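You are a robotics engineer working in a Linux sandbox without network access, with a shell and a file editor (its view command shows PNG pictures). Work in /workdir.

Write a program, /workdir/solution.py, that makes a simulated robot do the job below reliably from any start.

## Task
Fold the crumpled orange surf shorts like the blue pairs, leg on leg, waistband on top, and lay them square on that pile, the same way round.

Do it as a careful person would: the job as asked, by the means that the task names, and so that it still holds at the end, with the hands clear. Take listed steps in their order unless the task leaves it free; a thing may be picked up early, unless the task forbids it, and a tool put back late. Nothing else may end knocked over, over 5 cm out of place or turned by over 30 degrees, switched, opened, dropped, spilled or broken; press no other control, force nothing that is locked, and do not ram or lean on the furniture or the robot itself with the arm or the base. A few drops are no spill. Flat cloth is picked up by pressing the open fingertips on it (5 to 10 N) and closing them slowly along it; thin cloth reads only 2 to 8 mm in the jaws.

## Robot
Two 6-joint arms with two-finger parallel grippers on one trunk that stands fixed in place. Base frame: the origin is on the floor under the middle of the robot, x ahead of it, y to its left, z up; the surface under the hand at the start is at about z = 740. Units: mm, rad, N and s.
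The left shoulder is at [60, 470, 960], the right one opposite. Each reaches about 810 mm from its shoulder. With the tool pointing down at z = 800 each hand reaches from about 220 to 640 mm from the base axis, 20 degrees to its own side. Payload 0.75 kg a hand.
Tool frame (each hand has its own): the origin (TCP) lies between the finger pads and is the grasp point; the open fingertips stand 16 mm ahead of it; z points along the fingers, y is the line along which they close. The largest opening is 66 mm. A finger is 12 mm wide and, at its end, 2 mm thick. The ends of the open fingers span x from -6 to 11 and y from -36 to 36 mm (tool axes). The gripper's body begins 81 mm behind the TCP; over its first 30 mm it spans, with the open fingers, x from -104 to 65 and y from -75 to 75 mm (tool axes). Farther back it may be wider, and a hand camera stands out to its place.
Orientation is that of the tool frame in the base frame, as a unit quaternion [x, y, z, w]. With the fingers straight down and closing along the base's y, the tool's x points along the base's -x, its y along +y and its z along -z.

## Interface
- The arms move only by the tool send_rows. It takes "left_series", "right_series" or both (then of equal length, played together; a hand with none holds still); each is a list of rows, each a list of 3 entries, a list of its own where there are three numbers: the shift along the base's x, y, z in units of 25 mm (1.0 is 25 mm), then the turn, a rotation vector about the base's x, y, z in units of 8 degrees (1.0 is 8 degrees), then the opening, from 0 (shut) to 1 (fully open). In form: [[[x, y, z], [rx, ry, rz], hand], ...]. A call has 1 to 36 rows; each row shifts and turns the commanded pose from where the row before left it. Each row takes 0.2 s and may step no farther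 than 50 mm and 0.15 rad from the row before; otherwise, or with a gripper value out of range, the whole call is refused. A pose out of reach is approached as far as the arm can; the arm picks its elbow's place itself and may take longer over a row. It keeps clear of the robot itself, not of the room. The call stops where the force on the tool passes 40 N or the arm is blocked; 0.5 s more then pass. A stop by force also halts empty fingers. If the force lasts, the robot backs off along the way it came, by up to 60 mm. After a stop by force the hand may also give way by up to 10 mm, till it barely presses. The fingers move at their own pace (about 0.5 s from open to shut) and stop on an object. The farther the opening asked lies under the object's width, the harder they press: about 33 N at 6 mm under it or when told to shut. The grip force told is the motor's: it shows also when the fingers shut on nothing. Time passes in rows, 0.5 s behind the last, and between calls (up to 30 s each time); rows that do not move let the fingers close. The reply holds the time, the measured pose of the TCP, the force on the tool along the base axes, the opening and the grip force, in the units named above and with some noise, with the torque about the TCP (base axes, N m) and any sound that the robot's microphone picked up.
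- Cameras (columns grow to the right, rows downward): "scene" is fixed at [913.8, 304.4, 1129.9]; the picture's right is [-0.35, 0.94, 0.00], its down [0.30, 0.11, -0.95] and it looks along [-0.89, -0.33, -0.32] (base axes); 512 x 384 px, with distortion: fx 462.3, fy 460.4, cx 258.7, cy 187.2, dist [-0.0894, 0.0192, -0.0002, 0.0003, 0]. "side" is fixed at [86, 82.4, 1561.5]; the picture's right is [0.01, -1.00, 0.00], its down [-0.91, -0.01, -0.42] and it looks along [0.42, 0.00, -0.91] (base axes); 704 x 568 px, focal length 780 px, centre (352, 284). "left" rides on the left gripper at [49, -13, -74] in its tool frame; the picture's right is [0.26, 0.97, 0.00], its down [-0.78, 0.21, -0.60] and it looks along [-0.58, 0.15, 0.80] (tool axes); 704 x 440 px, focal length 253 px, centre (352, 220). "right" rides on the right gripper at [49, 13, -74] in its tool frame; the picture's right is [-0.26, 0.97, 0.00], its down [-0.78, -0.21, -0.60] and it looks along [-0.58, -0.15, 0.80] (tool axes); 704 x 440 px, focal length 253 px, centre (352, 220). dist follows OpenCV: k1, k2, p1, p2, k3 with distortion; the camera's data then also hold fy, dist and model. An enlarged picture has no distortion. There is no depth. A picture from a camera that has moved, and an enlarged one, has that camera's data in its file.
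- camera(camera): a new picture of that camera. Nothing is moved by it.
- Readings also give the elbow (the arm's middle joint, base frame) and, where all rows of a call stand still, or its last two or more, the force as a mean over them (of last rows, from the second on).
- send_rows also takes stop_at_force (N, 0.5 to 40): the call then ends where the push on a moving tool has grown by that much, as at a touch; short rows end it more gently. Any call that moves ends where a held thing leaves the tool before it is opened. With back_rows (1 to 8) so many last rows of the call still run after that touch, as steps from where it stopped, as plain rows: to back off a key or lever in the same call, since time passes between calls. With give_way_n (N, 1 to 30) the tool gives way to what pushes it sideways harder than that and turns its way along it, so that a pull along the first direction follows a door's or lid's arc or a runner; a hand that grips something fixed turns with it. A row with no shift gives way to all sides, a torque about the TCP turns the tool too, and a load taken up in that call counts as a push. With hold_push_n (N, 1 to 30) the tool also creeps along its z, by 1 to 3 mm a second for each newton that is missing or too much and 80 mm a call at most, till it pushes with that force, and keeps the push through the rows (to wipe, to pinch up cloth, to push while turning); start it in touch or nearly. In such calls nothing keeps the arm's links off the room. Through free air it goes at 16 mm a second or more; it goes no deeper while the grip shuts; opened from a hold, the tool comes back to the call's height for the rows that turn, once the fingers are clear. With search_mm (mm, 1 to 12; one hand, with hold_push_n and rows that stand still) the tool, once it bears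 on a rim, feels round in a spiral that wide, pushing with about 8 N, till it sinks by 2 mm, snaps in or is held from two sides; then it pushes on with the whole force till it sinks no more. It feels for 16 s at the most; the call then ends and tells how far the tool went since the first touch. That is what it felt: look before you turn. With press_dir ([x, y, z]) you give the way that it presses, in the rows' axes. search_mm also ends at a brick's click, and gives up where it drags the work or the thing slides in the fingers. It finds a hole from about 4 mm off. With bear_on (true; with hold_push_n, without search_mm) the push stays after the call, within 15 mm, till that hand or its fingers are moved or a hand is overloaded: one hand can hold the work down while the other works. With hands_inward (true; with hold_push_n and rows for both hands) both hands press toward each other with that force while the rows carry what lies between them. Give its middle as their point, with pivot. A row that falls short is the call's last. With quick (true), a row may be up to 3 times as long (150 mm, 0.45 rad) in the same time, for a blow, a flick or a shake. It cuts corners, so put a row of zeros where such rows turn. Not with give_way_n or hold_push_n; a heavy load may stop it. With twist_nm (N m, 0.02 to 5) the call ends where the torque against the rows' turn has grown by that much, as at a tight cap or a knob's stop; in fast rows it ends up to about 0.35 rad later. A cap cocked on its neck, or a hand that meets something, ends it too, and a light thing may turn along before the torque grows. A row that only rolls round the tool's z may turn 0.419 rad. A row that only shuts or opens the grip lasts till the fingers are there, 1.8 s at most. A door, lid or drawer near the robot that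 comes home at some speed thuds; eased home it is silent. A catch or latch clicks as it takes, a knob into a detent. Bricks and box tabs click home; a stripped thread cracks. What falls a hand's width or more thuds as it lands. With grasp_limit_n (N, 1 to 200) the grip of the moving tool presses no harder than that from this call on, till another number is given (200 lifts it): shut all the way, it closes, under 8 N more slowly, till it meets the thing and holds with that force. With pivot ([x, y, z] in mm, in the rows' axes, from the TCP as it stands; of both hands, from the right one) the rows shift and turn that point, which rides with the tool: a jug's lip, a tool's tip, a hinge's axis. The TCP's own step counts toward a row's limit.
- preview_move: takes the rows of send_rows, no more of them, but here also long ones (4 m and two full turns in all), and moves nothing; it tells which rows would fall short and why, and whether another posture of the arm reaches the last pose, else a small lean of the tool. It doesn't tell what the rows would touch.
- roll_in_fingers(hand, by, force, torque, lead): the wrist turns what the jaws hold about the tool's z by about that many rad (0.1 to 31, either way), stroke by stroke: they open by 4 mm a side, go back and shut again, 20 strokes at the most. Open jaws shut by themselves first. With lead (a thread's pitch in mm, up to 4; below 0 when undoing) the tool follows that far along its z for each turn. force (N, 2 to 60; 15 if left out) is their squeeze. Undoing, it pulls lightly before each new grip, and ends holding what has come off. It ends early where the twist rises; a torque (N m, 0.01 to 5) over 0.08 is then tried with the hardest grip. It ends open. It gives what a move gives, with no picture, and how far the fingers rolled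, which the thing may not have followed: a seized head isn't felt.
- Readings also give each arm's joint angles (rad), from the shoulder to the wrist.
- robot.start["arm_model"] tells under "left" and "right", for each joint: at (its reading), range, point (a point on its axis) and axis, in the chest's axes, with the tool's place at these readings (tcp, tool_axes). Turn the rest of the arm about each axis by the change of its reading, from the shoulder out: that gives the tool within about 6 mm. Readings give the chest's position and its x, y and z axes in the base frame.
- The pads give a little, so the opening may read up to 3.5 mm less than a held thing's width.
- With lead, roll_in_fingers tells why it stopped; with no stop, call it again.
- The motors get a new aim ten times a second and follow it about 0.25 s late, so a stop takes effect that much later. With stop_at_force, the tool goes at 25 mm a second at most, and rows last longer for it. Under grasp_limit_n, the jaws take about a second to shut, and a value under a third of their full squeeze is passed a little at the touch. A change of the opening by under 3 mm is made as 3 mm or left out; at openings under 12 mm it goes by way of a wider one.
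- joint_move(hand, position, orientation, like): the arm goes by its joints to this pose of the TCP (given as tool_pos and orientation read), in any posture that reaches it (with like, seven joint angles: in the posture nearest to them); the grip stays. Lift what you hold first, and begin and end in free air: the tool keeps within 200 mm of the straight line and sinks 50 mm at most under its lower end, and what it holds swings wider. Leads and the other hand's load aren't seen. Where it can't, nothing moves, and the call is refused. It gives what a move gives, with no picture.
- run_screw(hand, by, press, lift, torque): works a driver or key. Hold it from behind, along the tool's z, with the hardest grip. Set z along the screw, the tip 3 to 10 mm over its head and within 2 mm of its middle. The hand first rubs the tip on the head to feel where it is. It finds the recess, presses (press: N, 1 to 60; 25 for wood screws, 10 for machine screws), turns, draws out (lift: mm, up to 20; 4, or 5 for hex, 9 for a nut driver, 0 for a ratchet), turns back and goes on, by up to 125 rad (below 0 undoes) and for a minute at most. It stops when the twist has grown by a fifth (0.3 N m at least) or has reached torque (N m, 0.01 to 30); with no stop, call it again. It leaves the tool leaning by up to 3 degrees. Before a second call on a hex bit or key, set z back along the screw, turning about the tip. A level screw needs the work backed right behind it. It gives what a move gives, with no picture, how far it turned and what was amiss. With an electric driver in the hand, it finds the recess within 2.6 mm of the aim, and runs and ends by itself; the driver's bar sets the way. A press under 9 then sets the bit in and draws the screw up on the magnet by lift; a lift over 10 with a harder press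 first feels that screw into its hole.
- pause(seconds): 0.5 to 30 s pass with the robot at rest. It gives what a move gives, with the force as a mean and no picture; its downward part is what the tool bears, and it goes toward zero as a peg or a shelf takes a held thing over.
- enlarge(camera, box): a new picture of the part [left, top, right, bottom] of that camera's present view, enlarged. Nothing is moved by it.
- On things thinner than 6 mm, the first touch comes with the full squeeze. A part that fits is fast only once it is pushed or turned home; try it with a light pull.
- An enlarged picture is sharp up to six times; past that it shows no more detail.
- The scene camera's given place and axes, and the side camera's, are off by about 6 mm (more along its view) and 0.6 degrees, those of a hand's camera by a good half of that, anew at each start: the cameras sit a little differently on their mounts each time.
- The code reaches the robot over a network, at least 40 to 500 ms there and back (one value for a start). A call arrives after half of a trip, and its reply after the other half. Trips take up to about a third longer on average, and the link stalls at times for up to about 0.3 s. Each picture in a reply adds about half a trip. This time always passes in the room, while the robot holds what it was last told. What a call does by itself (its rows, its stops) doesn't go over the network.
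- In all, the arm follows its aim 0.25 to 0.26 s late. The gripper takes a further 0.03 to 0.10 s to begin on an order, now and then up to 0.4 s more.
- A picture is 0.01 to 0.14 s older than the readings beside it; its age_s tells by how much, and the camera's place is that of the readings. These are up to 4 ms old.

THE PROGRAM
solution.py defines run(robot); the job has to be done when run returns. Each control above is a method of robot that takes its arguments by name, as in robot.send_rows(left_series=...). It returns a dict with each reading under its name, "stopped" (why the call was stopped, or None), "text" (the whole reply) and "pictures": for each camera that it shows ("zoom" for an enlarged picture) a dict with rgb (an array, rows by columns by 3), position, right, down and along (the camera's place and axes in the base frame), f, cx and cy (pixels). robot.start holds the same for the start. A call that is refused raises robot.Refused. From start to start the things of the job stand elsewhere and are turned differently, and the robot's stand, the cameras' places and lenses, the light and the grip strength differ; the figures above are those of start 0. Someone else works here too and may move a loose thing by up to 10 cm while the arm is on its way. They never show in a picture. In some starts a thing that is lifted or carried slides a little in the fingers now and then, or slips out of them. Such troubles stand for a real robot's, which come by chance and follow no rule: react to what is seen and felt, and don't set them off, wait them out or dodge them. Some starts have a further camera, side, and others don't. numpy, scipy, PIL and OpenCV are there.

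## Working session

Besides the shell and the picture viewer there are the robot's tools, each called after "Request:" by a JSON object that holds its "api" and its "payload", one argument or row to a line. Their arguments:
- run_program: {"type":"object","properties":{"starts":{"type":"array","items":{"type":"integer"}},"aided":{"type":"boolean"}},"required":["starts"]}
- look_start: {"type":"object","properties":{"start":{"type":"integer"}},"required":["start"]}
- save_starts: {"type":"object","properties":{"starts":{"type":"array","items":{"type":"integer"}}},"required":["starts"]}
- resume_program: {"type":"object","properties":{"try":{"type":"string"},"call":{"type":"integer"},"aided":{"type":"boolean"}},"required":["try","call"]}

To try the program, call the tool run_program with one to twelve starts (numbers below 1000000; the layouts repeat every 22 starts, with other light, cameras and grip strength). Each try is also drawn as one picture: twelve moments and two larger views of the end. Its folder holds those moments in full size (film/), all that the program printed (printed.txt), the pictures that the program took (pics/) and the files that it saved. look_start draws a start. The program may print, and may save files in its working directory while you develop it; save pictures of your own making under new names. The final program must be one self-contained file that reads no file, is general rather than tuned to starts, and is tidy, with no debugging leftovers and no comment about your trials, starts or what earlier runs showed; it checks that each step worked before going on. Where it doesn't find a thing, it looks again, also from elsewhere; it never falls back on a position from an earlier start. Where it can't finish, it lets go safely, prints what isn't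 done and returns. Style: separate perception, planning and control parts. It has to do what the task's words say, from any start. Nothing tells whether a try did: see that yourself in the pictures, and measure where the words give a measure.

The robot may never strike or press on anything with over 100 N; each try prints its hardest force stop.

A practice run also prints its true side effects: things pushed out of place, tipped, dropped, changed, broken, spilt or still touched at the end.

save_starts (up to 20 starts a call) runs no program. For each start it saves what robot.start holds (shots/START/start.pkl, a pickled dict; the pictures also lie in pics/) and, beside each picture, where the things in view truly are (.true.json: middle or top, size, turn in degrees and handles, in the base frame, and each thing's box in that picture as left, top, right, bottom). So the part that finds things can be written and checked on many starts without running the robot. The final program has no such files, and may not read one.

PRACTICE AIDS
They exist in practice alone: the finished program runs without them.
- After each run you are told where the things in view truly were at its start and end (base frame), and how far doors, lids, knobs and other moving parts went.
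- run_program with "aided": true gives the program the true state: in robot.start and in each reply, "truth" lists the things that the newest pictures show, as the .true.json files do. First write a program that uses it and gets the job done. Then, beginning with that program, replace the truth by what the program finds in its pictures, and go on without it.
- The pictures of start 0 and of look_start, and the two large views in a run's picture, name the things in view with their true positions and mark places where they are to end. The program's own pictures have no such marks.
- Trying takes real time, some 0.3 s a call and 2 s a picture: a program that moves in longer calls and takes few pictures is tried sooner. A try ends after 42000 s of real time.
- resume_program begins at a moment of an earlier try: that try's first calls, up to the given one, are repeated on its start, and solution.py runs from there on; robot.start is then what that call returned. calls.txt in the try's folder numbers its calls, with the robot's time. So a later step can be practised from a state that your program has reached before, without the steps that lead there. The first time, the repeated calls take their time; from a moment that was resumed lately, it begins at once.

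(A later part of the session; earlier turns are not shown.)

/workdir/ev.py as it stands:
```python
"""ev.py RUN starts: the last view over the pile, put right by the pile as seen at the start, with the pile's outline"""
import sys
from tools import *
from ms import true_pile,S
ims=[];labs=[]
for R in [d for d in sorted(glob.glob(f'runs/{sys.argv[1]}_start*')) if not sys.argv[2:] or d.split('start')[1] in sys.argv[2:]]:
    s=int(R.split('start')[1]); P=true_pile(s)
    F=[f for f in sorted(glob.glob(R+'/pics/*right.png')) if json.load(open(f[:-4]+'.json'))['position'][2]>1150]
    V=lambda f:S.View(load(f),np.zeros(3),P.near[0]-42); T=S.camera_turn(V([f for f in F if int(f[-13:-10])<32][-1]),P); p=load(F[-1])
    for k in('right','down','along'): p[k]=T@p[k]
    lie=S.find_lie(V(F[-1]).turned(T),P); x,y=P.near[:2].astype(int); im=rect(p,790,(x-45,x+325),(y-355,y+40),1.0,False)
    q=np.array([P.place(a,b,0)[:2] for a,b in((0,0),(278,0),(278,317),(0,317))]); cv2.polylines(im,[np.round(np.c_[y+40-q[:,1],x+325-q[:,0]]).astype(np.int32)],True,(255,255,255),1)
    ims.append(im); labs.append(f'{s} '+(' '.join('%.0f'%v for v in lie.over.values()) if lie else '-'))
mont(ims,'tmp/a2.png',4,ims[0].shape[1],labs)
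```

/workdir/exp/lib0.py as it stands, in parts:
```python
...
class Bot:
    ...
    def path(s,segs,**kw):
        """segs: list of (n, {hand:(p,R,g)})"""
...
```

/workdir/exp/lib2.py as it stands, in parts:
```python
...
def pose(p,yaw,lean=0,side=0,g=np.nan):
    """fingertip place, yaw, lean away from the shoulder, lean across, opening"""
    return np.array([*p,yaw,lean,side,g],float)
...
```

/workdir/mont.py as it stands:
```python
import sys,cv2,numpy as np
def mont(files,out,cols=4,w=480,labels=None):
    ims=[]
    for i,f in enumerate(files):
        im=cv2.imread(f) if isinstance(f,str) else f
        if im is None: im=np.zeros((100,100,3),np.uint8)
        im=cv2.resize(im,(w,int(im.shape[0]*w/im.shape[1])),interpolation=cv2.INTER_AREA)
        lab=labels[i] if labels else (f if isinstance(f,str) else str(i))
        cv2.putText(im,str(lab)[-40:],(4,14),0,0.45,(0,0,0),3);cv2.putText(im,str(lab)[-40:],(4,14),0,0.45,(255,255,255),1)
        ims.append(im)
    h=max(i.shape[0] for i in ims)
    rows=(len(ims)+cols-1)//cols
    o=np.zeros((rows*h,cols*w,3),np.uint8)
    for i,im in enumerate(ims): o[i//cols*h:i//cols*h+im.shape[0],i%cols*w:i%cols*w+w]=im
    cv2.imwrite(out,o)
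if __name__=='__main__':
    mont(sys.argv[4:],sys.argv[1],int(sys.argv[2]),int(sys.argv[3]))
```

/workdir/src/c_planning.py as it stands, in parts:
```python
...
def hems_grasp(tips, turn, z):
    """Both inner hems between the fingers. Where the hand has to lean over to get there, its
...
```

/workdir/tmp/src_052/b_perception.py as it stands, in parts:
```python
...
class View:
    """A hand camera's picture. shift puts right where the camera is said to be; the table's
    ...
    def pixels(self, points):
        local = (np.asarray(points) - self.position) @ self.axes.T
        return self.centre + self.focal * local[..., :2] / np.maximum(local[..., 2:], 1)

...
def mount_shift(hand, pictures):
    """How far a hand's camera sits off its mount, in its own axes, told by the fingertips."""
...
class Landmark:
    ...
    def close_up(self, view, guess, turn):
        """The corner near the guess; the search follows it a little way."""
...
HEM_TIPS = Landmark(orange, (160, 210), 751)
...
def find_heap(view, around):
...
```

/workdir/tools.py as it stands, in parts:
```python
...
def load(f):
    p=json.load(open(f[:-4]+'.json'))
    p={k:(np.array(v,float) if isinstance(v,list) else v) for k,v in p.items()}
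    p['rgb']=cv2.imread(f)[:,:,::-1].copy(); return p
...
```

Request:
{"api": "run_program", "payload": {
  "starts": [308,311,314,317,321,323,325,326,327,328,329,309],
  "aided": false
}}

```text
start 308: the program ran to its end; ended at 137 s after 114 calls; force stops 0; side effects: none; picture: runs/052_start308/film.png
truly, at the start (base frame, mm): orange surf shorts middle [443.0, 123.0, 767.0], its own corners (two of the hem, then the upper outer ends) [[492.0, 92.0, 741.0], [467.0, 214.0, 741.0], [479.0, 158.0, 753.0], [531.0, 136.0, 741.0]], the middle of its top edge [446.0, 265.0, 773.0], 24% lying open; folded blue shorts middle [436.0, -410.0, 764.0], turned -89.0 degrees; folded blue shorts middle [428.0, -413.0, 748.0], turned -91.0 degrees
truly, at the end (base frame, mm): orange surf shorts middle [419.0, -393.0, 782.0], its own corners (two of the hem, then the upper outer ends) [[465.0, -569.0, 772.0], [474.0, -566.0, 777.0], [574.0, -435.0, 782.0], [552.0, -437.0, 809.0]], the middle of its top edge [559.0, -266.0, 794.0], 30% lying open
The shorts lie folded on the pile.

start 311: the program ran to its end; ended at 147 s after 118 calls; force stops 0; side effects: none; picture: runs/052_start311/film.png
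truly, at the start (base frame, mm): orange surf shorts middle [474.0, 66.0, 767.0], its own corners (two of the hem, then the upper outer ends) [[513.0, 24.0, 741.0], [522.0, 148.0, 741.0], [519.0, 90.0, 753.0], [562.0, 54.0, 741.0]], the middle of its top edge [516.0, 203.0, 773.0], 24% lying open; folded blue shorts middle [436.0, -360.0, 764.0], turned -89.0 degrees; folded blue shorts middle [428.0, -363.0, 748.0], turned -91.0 degrees
truly, at the end (base frame, mm): orange surf shorts middle [426.0, -344.0, 782.0], its own corners (two of the hem, then the upper outer ends) [[470.0, -510.0, 782.0], [491.0, -500.0, 783.0], [583.0, -392.0, 781.0], [563.0, -387.0, 812.0]], the middle of its top edge [566.0, -226.0, 803.0], 30% lying open
The shorts lie folded on the pile.

start 314: the program ran to its end; ended at 108 s after 97 calls; force stops 0; side effects: none; picture: runs/052_start314/film.png
truly, at the start (base frame, mm): orange surf shorts middle [447.0, 39.0, 767.0], its own corners (two of the hem, then the upper outer ends) [[496.0, 9.0, 741.0], [471.0, 130.0, 741.0], [483.0, 74.0, 753.0], [535.0, 52.0, 741.0]], the middle of its top edge [450.0, 181.0, 773.0], 24% lying open; folded blue shorts middle [436.0, -410.0, 764.0], turned -89.0 degrees; folded blue shorts middle [428.0, -413.0, 748.0], turned -91.0 degrees
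truly, at the end (base frame, mm): orange surf shorts middle [447.0, 39.0, 767.0], its own corners (two of the hem, then the upper outer ends) [[496.0, 9.0, 741.0], [471.0, 130.0, 741.0], [483.0, 74.0, 753.0], [535.0, 52.0, 741.0]], the middle of its top edge [449.0, 181.0, 773.0], 24% lying open; folded blue shorts middle [436.0, -410.0, 764.0], turned -89.0 degrees; folded blue shorts middle [428.0, -413.0, 748.0], turned -91.0 degrees
Not done: the waistband and the hems could not be grasped

start 317: the program ran to its end; ended at 156 s after 135 calls; force stops 0; side effects: none; picture: runs/052_start317/film.png
truly, at the start (base frame, mm): orange surf shorts middle [478.0, 160.0, 767.0], its own corners (two of the hem, then the upper outer ends) [[530.0, 135.0, 741.0], [491.0, 253.0, 741.0], [510.0, 199.0, 753.0], [564.0, 183.0, 741.0]], the middle of its top edge [465.0, 302.0, 774.0], 24% lying open; folded blue shorts middle [436.0, -310.0, 764.0], turned -89.0 degrees; folded blue shorts middle [428.0, -313.0, 748.0], turned -91.0 degrees
truly, at the end (base frame, mm): orange surf shorts middle [417.0, -302.0, 782.0], its own corners (two of the hem, then the upper outer ends) [[455.0, -465.0, 775.0], [469.0, -467.0, 777.0], [566.0, -355.0, 779.0], [557.0, -359.0, 808.0]], the middle of its top edge [571.0, -179.0, 794.0], 30% lying open
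Not done: the shorts lie folded on the pile, but differ from it: near edge by 20 mm

start 321: the program ran to its end; ended at 159 s after 128 calls; force stops 0; side effects: none; picture: runs/052_start321/film.png
truly, at the start (base frame, mm): orange surf shorts middle [498.0, 135.0, 767.0], its own corners (two of the hem, then the upper outer ends) [[531.0, 88.0, 741.0], [556.0, 210.0, 741.0], [545.0, 153.0, 753.0], [584.0, 112.0, 741.0]], the middle of its top edge [557.0, 265.0, 774.0], 24% lying open
truly, at the end (base frame, mm): orange surf shorts middle [477.0, -334.0, 784.0], its own corners (two of the hem, then the upper outer ends) [[520.0, -490.0, 776.0], [535.0, -502.0, 779.0], [597.0, -372.0, 773.0], [609.0, -407.0, 792.0]], the middle of its top edge [620.0, -230.0, 808.0], 30% lying open
The shorts lie folded on the pile.

start 323: the program ran to its end; ended at 155 s after 114 calls; force stops 0; side effects: none; picture: runs/052_start323/film.png
truly, at the start (base frame, mm): orange surf shorts middle [465.0, 72.0, 767.0], its own corners (two of the hem, then the upper outer ends) [[511.0, 37.0, 741.0], [497.0, 160.0, 741.0], [504.0, 103.0, 753.0], [554.0, 77.0, 741.0]], the middle of its top edge [481.0, 213.0, 773.0], 24% lying open; folded blue shorts middle [436.0, -410.0, 764.0], turned -89.0 degrees; folded blue shorts middle [428.0, -413.0, 748.0], turned -91.0 degrees
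truly, at the end (base frame, mm): orange surf shorts middle [431.0, -398.0, 784.0], its own corners (two of the hem, then the upper outer ends) [[515.0, -547.0, 764.0], [516.0, -548.0, 783.0], [555.0, -449.0, 780.0], [545.0, -444.0, 819.0]], the middle of its top edge [550.0, -280.0, 797.0], 28% lying open
The shorts lie folded on the pile.

start 325: the program ran to its end; ended at 134 s after 111 calls; force stops 0; side effects: none; picture: runs/052_start325/film.png
truly, at the start (base frame, mm): orange surf shorts middle [437.0, 127.0, 767.0], its own corners (two of the hem, then the upper outer ends) [[483.0, 91.0, 741.0], [472.0, 215.0, 741.0], [477.0, 157.0, 753.0], [526.0, 129.0, 741.0]], the middle of its top edge [457.0, 268.0, 773.0], 24% lying open; folded blue shorts middle [436.0, -310.0, 764.0], turned -89.0 degrees; folded blue shorts middle [428.0, -313.0, 748.0], turned -91.0 degrees
truly, at the end (base frame, mm): orange surf shorts middle [417.0, -291.0, 782.0], its own corners (two of the hem, then the upper outer ends) [[458.0, -447.0, 774.0], [436.0, -461.0, 787.0], [589.0, -336.0, 779.0], [552.0, -339.0, 809.0]], the middle of its top edge [572.0, -171.0, 802.0], 31% lying open
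The shorts lie folded on the pile.

start 326: the program ran to its end; ended at 88 s after 97 calls; force stops 0; side effects: none; picture: runs/052_start326/film.png
truly, at the start (base frame, mm): orange surf shorts middle [476.0, 23.0, 767.0], its own corners (two of the hem, then the upper outer ends) [[518.0, -17.0, 741.0], [519.0, 108.0, 741.0], [519.0, 50.0, 753.0], [565.0, 17.0, 741.0]], the middle of its top edge [509.0, 162.0, 773.0], 24% lying open; folded blue shorts middle [436.0, -410.0, 764.0], turned -89.0 degrees; folded blue shorts middle [428.0, -413.0, 748.0], turned -91.0 degrees
truly, at the end (base frame, mm): orange surf shorts middle [476.0, 23.0, 767.0], its own corners (two of the hem, then the upper outer ends) [[518.0, -17.0, 741.0], [519.0, 108.0, 741.0], [519.0, 50.0, 753.0], [565.0, 17.0, 741.0]], the middle of its top edge [509.0, 162.0, 773.0], 24% lying open; folded blue shorts middle [436.0, -410.0, 764.0], turned -89.0 degrees; folded blue shorts middle [428.0, -413.0, 748.0], turned -91.0 degrees
Not done: the waistband and the hems could not be grasped

start 327: the program ran to its end; ended at 177 s after 133 calls; force stops 0; side effects: none; picture: runs/052_start327/film.png
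truly, at the start (base frame, mm): orange surf shorts middle [452.0, 200.0, 767.0], its own corners (two of the hem, then the upper outer ends) [[504.0, 173.0, 741.0], [469.0, 293.0, 741.0], [486.0, 237.0, 753.0], [539.0, 219.0, 741.0]], the middle of its top edge [445.0, 342.0, 773.0], 24% lying open; folded blue shorts middle [436.0, -310.0, 764.0], turned -89.0 degrees; folded blue shorts middle [428.0, -313.0, 748.0], turned -91.0 degrees
truly, at the end (base frame, mm): orange surf shorts middle [413.0, -291.0, 783.0], its own corners (two of the hem, then the upper outer ends) [[410.0, -458.0, 777.0], [465.0, -450.0, 774.0], [570.0, -345.0, 779.0], [567.0, -337.0, 810.0]], the middle of its top edge [569.0, -165.0, 796.0], 31% lying open
Not done: the shorts lie folded on the pile, but differ from it: near edge by 27 mm, length by 35 mm

start 328: the program ran to its end; ended at 168 s after 121 calls; force stops 0; side effects: none; picture: runs/052_start328/film.png
truly, at the start (base frame, mm): orange surf shorts middle [452.0, 207.0, 767.0], its own corners (two of the hem, then the upper outer ends) [[488.0, 163.0, 741.0], [503.0, 286.0, 741.0], [497.0, 229.0, 753.0], [539.0, 191.0, 741.0]], the middle of its top edge [500.0, 341.0, 773.0], 24% lying open; folded blue shorts middle [436.0, -310.0, 764.0], turned -89.0 degrees; folded blue shorts middle [428.0, -313.0, 748.0], turned -91.0 degrees
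truly, at the end (base frame, mm): orange surf shorts middle [427.0, -295.0, 783.0], its own corners (two of the hem, then the upper outer ends) [[449.0, -467.0, 784.0], [465.0, -454.0, 786.0], [589.0, -343.0, 779.0], [566.0, -339.0, 813.0]], the middle of its top edge [578.0, -173.0, 802.0], 31% lying open
The shorts lie folded on the pile.

start 329: the program ran to its end; ended at 223 s after 155 calls; force stops 0; side effects: none; picture: runs/052_start329/film.png
truly, at the start (base frame, mm): orange surf shorts middle [482.0, 81.0, 767.0], its own corners (two of the hem, then the upper outer ends) [[515.0, 34.0, 741.0], [540.0, 156.0, 741.0], [529.0, 99.0, 753.0], [568.0, 58.0, 741.0]], the middle of its top edge [542.0, 211.0, 773.0], 24% lying open
truly, at the end (base frame, mm): orange surf shorts middle [427.0, -344.0, 783.0], its own corners (two of the hem, then the upper outer ends) [[445.0, -512.0, 778.0], [482.0, -502.0, 774.0], [586.0, -393.0, 777.0], [571.0, -398.0, 806.0]], the middle of its top edge [583.0, -220.0, 805.0], 32% lying open
The shorts lie folded on the pile.

start 309: the program ran to its end; ended at 142 s after 112 calls; force stops 0; side effects: none; picture: runs/052_start309/film.png
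truly, at the start (base frame, mm): orange surf shorts middle [470.0, 75.0, 767.0], its own corners (two of the hem, then the upper outer ends) [[508.0, 32.0, 741.0], [521.0, 155.0, 741.0], [515.0, 98.0, 753.0], [558.0, 61.0, 741.0]], the middle of its top edge [516.0, 210.0, 773.0], 24% lying open; folded blue shorts middle [436.0, -410.0, 764.0], turned -89.0 degrees; folded blue shorts middle [428.0, -413.0, 748.0], turned -91.0 degrees
truly, at the end (base frame, mm): orange surf shorts middle [436.0, -404.0, 783.0], its own corners (two of the hem, then the upper outer ends) [[471.0, -574.0, 769.0], [480.0, -580.0, 775.0], [577.0, -454.0, 775.0], [555.0, -434.0, 821.0]], the middle of its top edge [569.0, -273.0, 798.0], 30% lying open
The shorts lie folded on the pile.
```

```bash
cd /workdir && python ms.py 052; sed -n 1,100p runs/052_start326/calls.txt | cut -c1-150; ls runs/052_start326/pics | tr '\n' ' '; cat tools.py
```

```text
308  0    5  -10    5   -6 K  10   1
309  1  -11   10    1   13 K  42  -1 ->   -1    2   -2   14 K  35   2
311  3  -10   12   -5   -9 K  16   5 ->   -3    2   -6   -7 K  12   6
314  6 
317  9   20   -5  -11    6 K   6  10 ->   18   -5   -6    6 K   9   5
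321 13    4    5    8  -12 K  23 -10 ->    6    3    7  -10 K  21  -9
323 15  -27    4   -2  -11 K  30   2 ->  -12   -9   -4  -11 K  21   4
325 17    8    2    1   -9 K   8   0
326 18 
327 19   27    5   -1    3 K   3   0 ->   26    9   -1    3 K   3   1
328 20    4   10    1   -1 K  19  -1
329 21   -1    6   -3   -0 K  21   2
1 1.6 s send_rows
2 1.7 s camera
3 1.9 s camera
4 2.8 s send_rows
5 2.9 s camera
6 4.5 s send_rows
7 4.5 s camera
8 5.5 s send_rows
9 5.6 s camera
10 6.6 s send_rows
11 6.7 s camera
12 8.2 s send_rows
13 8.3 s camera
14 9.5 s send_rows
15 9.6 s camera
16 10.6 s send_rows
17 10.7 s camera
18 12.9 s send_rows
19 13.0 s camera
20 14.0 s send_rows
21 14.1 s camera
22 15.1 s send_rows
23 15.2 s camera
24 17.3 s send_rows
25 17.4 s camera
26 20.6 s send_rows
27 20.7 s camera
28 23.9 s send_rows
29 24.0 s camera
30 25.8 s send_rows
31 25.9 s camera
32 27.0 s send_rows
33 27.1 s camera
34 28.6 s send_rows
35 28.7 s camera
36 29.8 s send_rows
37 29.9 s camera
38 32.4 s send_rows
39 32.5 s camera
40 34.0 s send_rows
41 34.1 s camera
42 35.9 s send_rows
43 36.0 s camera
44 37.4 s send_rows
45 37.5 s camera
46 39.2 s send_rows
47 39.3 s camera
48 40.7 s send_rows
49 41.9 s send_rows
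50 44.0 s send_rows
51 45.6 s send_rows
52 45.7 s camera
53 47.5 s send_rows
54 47.6 s camera
55 48.6 s send_rows
56 48.7 s camera
57 50.2 s send_rows
58 50.2 s camera
59 51.3 s send_rows
60 51.4 s camera
61 54.0 s send_rows
62 54.1 s camera
63 55.5 s send_rows
64 55.6 s camera
65 57.2 s send_rows
66 57.3 s camera
67 58.7 s send_rows
68 58.8 s camera
69 60.5 s send_rows
70 60.6 s camera
71 62.0 s send_rows
72 63.2 s send_rows
73 65.3 s send_rows
74 66.9 s send_rows
75 67.0 s camera
76 68.8 s send_rows
77 68.9 s camera
78 69.9 s send_rows
79 70.0 s camera
80 71.5 s send_rows
81 71.6 s camera
82 72.7 s send_rows
83 72.8 s camera
84 75.5 s send_rows
85 75.6 s camera
86 77.0 s send_rows
87 77.1 s camera
88 78.8 s send_rows
89 78.8 s camera
90 80.3 s send_rows
91 80.4 s camera
92 82.1 s send_rows
93 82.2 s camera
94 83.6 s send_rows
95 84.8 s send_rows
96 86.9 s send_rows
97 88.1 s send_rows
000_left.json 000_left.png 000_right.json 000_right.png 000_scene.json 000_scene.png 000_side.json 000_side.png 002_left.json 002_left.png 003_right.json 003_right.png 005_right.json 005_right.png 007_right.json 007_right.png 010_right.json 010_right.png 012_right.json 012_right.png 014_right.json 014_right.png 016_right.json 016_right.png 019_right.json 019_right.png 021_right.json 021_right.png 023_right.json 023_right.png 025_right.json 025_right.png 028_right.json 028_right.png 030_left.json 030_left.png 033_left.json 033_left.png 035_left.json 035_left.png 037_left.json 037_left.png 039_left.json 039_left.png 042_left.json 042_left.png 044_right.json 044_right.png 046_right.json 046_right.png 049_right.json 049_right.png 051_right.json 051_right.png 053_right.json 053_right.png 059_left.json 059_left.png 062_left.json 062_left.png 064_left.json 064_left.png 066_left.json 066_left.png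 068_left.json 068_left.png 071_right.json 071_right.png 073_right.json 073_right.png 075_right.json 075_right.png 077_right.json 077_right.png 080_right.json 080_right.png 086_left.json 086_left.png 088_left.json 088_left.png 090_left.json 090_left.png 092_left.json 092_left.png 095_left.json 095_left.png 097_right.json 097_right.png 099_right.json 099_right.png 102_right.json 102_right.png 104_right.json 104_right.png 106_right.json 106_right.png import numpy as np, cv2, json, glob, pickle
from mont import mont
np.set_printoptions(suppress=True,precision=1,linewidth=200)
def load(f):
    p=json.load(open(f[:-4]+'.json'))
    p={k:(np.array(v,float) if isinstance(v,list) else v) for k,v in p.items()}
    p['rgb']=cv2.imread(f)[:,:,::-1].copy(); return p
def proj(p,P):
    d=np.asarray(P,float)-p['position']; z=d@p['along']; z=np.where(z>1,z,np.nan); x=d@p['right']/z; y=d@p['down']/z
    if 'dist' in p:
        k=p['dist']; r=x*x+y*y; s=1+k[0]*r+k[1]*r*r; x,y=x*s,y*s
    return np.stack([p['cx']+p['f']*x,p['cy']+p.get('fy',p['f'])*y],-1)
def rect(p,z=742,x=(150,950),y=(-750,750),s=1.0,grid=True):
    X,Y=np.meshgrid(np.arange(x[1],x[0],-s),np.arange(y[1],y[0],-s),indexing='ij')
    uv=np.nan_to_num(proj(p,np.stack([X,Y,np.full_like(X,z)],-1)),nan=-10).astype(np.float32)
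    im=cv2.remap(p['rgb'],uv[...,0]-.5,uv[...,1]-.5,cv2.INTER_CUBIC)[:,:,::-1].copy()
    if grid: im=drawgrid(im,x,y,s)
    return im
def drawgrid(im,x,y,s):
    for gx in range(int(np.ceil(x[0]/100))*100,x[1],100):
        for gy in range(int(np.ceil(y[0]/100))*100,y[1],100):
            cv2.drawMarker(im,(int((y[1]-gy)/s),int((x[1]-gx)/s)),(255,255,255),cv2.MARKER_CROSS,5)
        cv2.putText(im,str(gx),(2,int((x[1]-gx)/s)+4),0,.4,(255,255,0),1)
    for gy in range(int(np.ceil(y[0]/100))*100,y[1],100): cv2.putText(im,str(gy),(int((y[1]-gy)/s)-12,im.shape[0]-4),0,.4,(255,255,0),1)
    return im
def ray(p,u,v):
    d=p['along']+p['right']*(u-p['cx'])/p['f']+p['down']*(v-p['cy'])/p.get('fy',p['f']); return d/np.linalg.norm(d)
def tri(*obs):
    A=np.zeros((3,3));b=np.zeros(3)
    for p,u,v in obs:
        d=ray(p,u,v); M=np.eye(3)-np.outer(d,d); A+=M; b+=M@p['position']
    x=np.linalg.solve(A,b); return x,[round(float(np.linalg.norm(np.cross(x-p['position'],ray(p,u,v)))),1) for p,u,v in obs]
```

View /workdir/runs/052_start326/film.png

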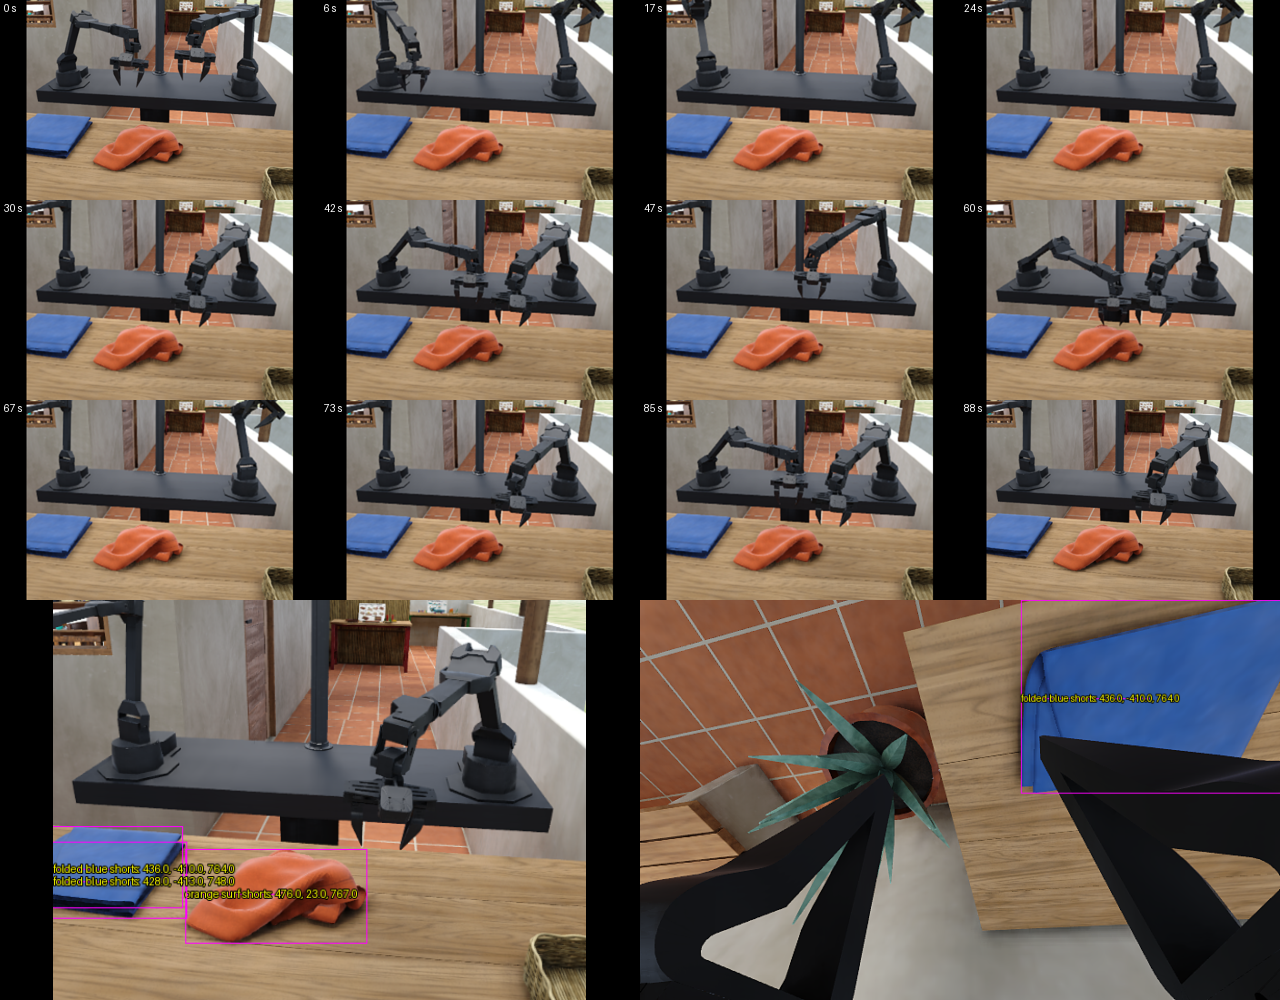

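```bash
cd /workdir && cat > tmp/ci.py <<'E'
import sys,glob,types
sys.path.insert(0,'.')
from tools import *
S=types.ModuleType('S'); sys.modules['S']=S; exec(''.join(open(f).read() for f in sorted(glob.glob('src/[a-e]_*.py'))),S.__dict__)
R=sys.argv[1]; nums=sys.argv[2:]
ims=[];labs=[]
mount=S.mount_shift('right',[load(R+'/pics/003_right.png'),load(R+'/pics/000_right.png')])
ml=S.mount_shift('left',[load(R+'/pics/002_left.png'),load(R+'/pics/000_left.png')])
print('mount',mount,ml)
L=sorted(glob.glob(R+'/pics/*_left.png')); f0=[f for f in L if int(f[-12:-9])>28][1]
h=S.find_heap(S.View(load(f0),ml,252),np.array([450.,110,0])); print(f0,h,h.turn)
tips=h.hems
for n in nums:
    p=load(f'{R}/pics/{n}_right.png'); v=S.View(p,mount,252); seen=S.HEM_TIPS.close_up(v,tips,h.turn)
    g=S.hems_grasp(seen,h.turn,733); print(n,'cam',p['position'],'seen',seen,'grasp',g.pose.tip,'yaw %.0f out %.0f across %.0f'%(g.pose.yaw,g.pose.out,g.pose.across),'rake',g.rake); tips=seen
    im=p['rgb'][:,:,::-1].copy(); u=v.pixels(seen); cv2.circle(im,tuple(int(x) for x in u),5,(0,255,0),2); ims.append(im); labs.append(n)
mont(ims,'tmp/a2.png',3,520,labs)
E
python tmp/ci.py runs/052_start326 044 046 049 051 053; ls runs/052_start314/pics | tr '\n' ' '
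```

```text
mount [-1.1 -1.6  3. ] [-2.1  0.9 -1.5]
runs/052_start326/pics/033_left.png Heap(waist=array([450.2, 237. , 761. ]), hems=array([281.4, 102.3, 751. ])) -14.419689886819569
044 cam [313.7  34.9 917.4] seen [303.6  31.5 751. ] grasp [327.3  27.5 733. ] yaw 1 out 0 across -0 rake [0. 0. 0.]
046 cam [288.7  32.4 870.4] seen [319.   42.9 751. ] grasp [342.7  38.9 733. ] yaw 1 out 0 across -0 rake [0. 0. 0.]
049 cam [302.7  43.3 865.5] seen [306.8  26.3 751. ] grasp [330.6  22.2 733. ] yaw 1 out 0 across -0 rake [0. 0. 0.]
051 cam [292.4  26.6 862.9] seen [320.   42.3 751. ] grasp [343.7  38.2 733. ] yaw 1 out 0 across -0 rake [0. 0. 0.]
053 cam [304.   44.8 868.3] seen [306.6  27.1 751. ] grasp [330.3  23.1 733. ] yaw 1 out 0 across -0 rake [0. 0. 0.]
000_left.json 000_left.png 000_right.json 000_right.png 000_scene.json 000_scene.png 000_side.json 000_side.png 002_left.json 002_left.png 003_right.json 003_right.png 005_right.json 005_right.png 008_right.json 008_right.png 010_right.json 010_right.png 012_right.json 012_right.png 015_right.json 015_right.png 017_right.json 017_right.png 019_right.json 019_right.png 022_right.json 022_right.png 024_right.json 024_right.png 026_right.json 026_right.png 029_right.json 029_right.png 031_left.json 031_left.png 034_left.json 034_left.png 036_left.json 036_left.png 038_left.json 038_left.png 041_left.json 041_left.png 043_left.json 043_left.png 045_right.json 045_right.png 048_right.json 048_right.png 050_right.json 050_right.png 052_right.json 052_right.png 055_right.json 055_right.png 061_left.json 061_left.png 063_left.json 063_left.png 066_left.json 066_left.png 068_left.json 068_left.png 070_left.json 070_left.png 073_right.json 073_right.png 075_right.json 075_right.png 077_right.json 077_right.png 080_right.json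 080_right.png 082_right.json 082_right.png 088_left.json 088_left.png 091_left.json 091_left.png 093_left.json 093_left.png 095_left.json 095_left.png 098_left.json 098_left.png 100_right.json 100_right.png 103_right.json 103_right.png 105_right.json 105_right.png 107_right.json 107_right.png 110_right.json 110_right.png 
```

View /workdir/tmp/a2.png

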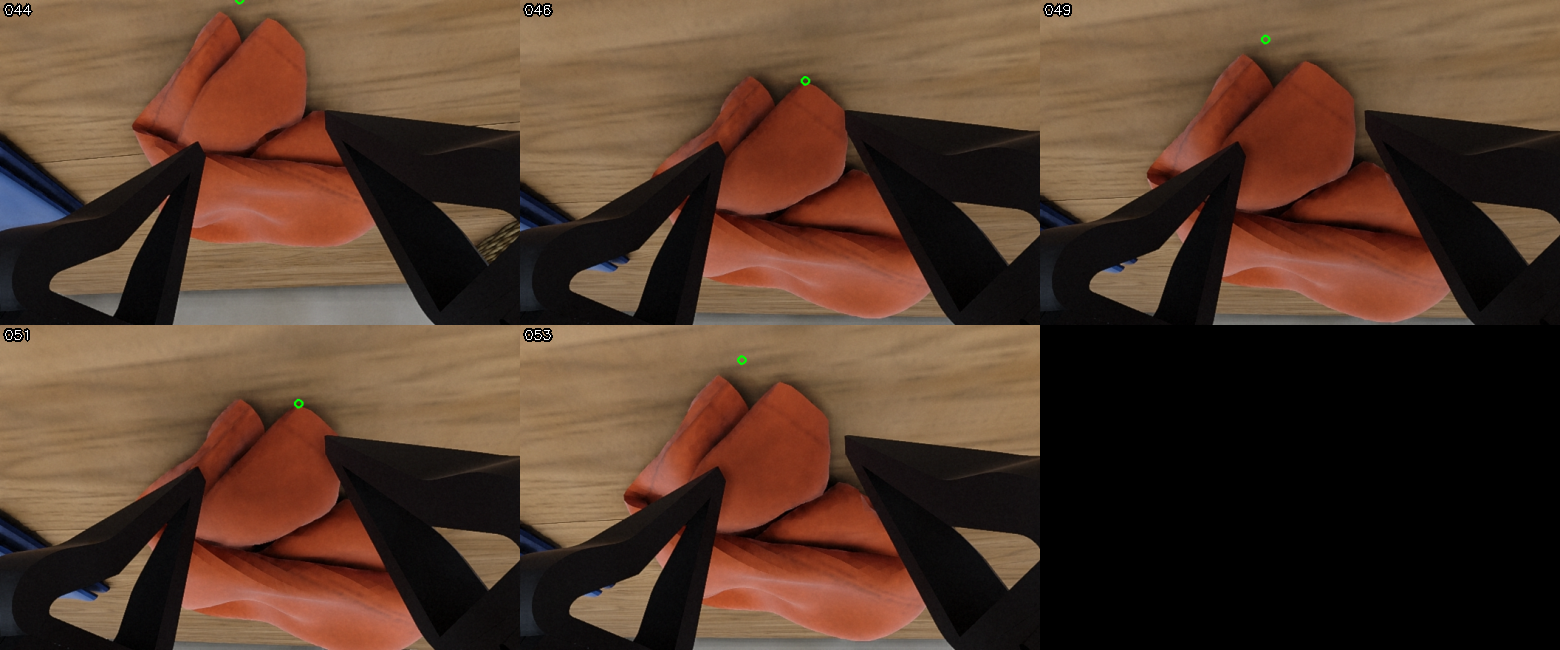

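```bash
cd /workdir && python tmp/ci.py runs/052_start314 045 048 050 052 055
```

```text
mount [-0.1 -3.7 -6.5] [ 1.4 -1.6  8.8]
runs/052_start314/pics/034_left.png Heap(waist=array([409.7, 226.2, 761. ]), hems=array([260.7,  61.7, 751. ])) -5.184330460955437
045 cam [294.8  20.6 918.3] seen [276.5  13.4 751. ] grasp [300.5  13.3 733. ] yaw 10 out 0 across -0 rake [0. 0. 0.]
048 cam [262.6   7.5 862.2] seen [289.9  23.3 751. ] grasp [314.   23.1 733. ] yaw 10 out 0 across -0 rake [0. 0. 0.]
050 cam [276.5  24.4 868.3] seen [279.9   7.8 751. ] grasp [304.    7.7 733. ] yaw 10 out 0 across -0 rake [0. 0. 0.]
052 cam [265.    2.8 866.1] seen [289.7  23.8 751. ] grasp [313.8  23.6 733. ] yaw 10 out 0 across -0 rake [0. 0. 0.]
055 cam [274.6  23.9 869.6] seen [280.    7.9 751. ] grasp [304.1   7.8 733. ] yaw 10 out 0 across -0 rake [0. 0. 0.]
```

View /workdir/tmp/a2.png

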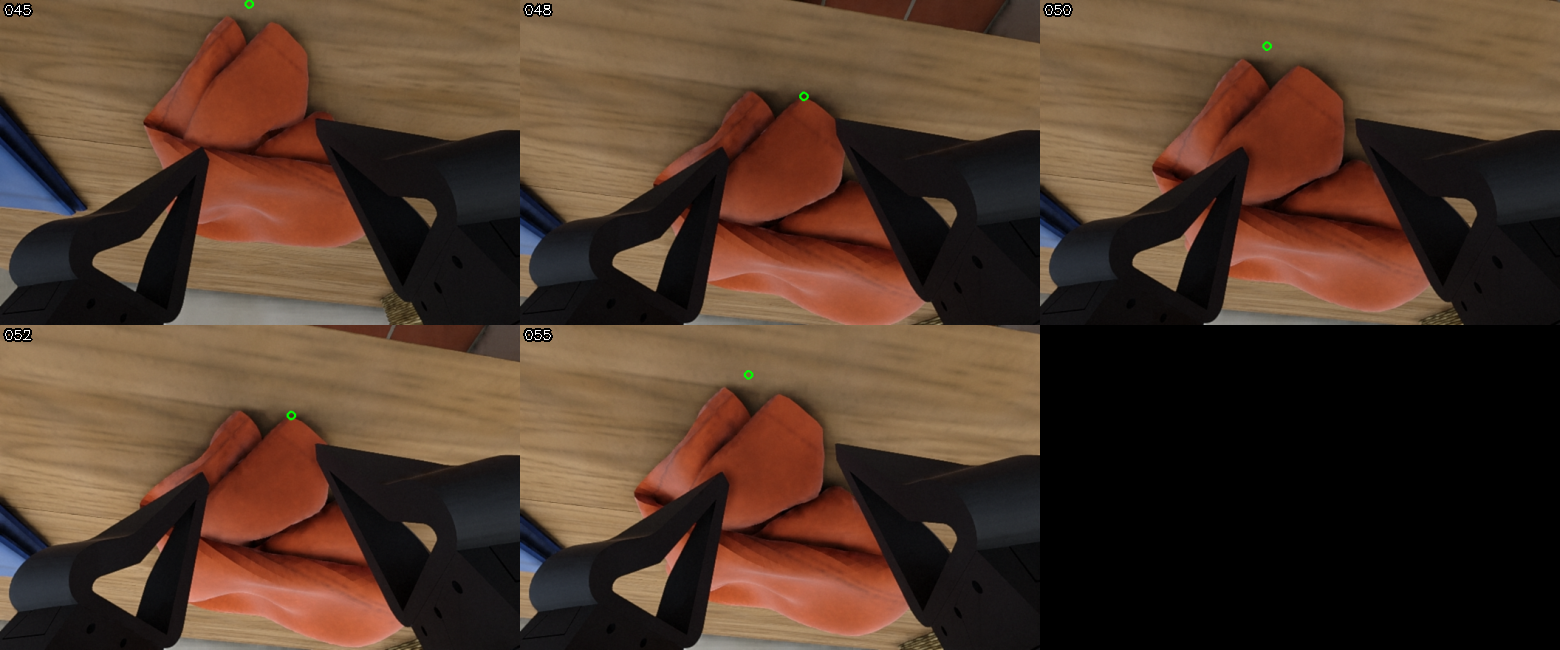

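```bash
cd /workdir && python ev.py 052 308 309 311 317 321 323 325 327 328 329
```

```text
(no output)
```

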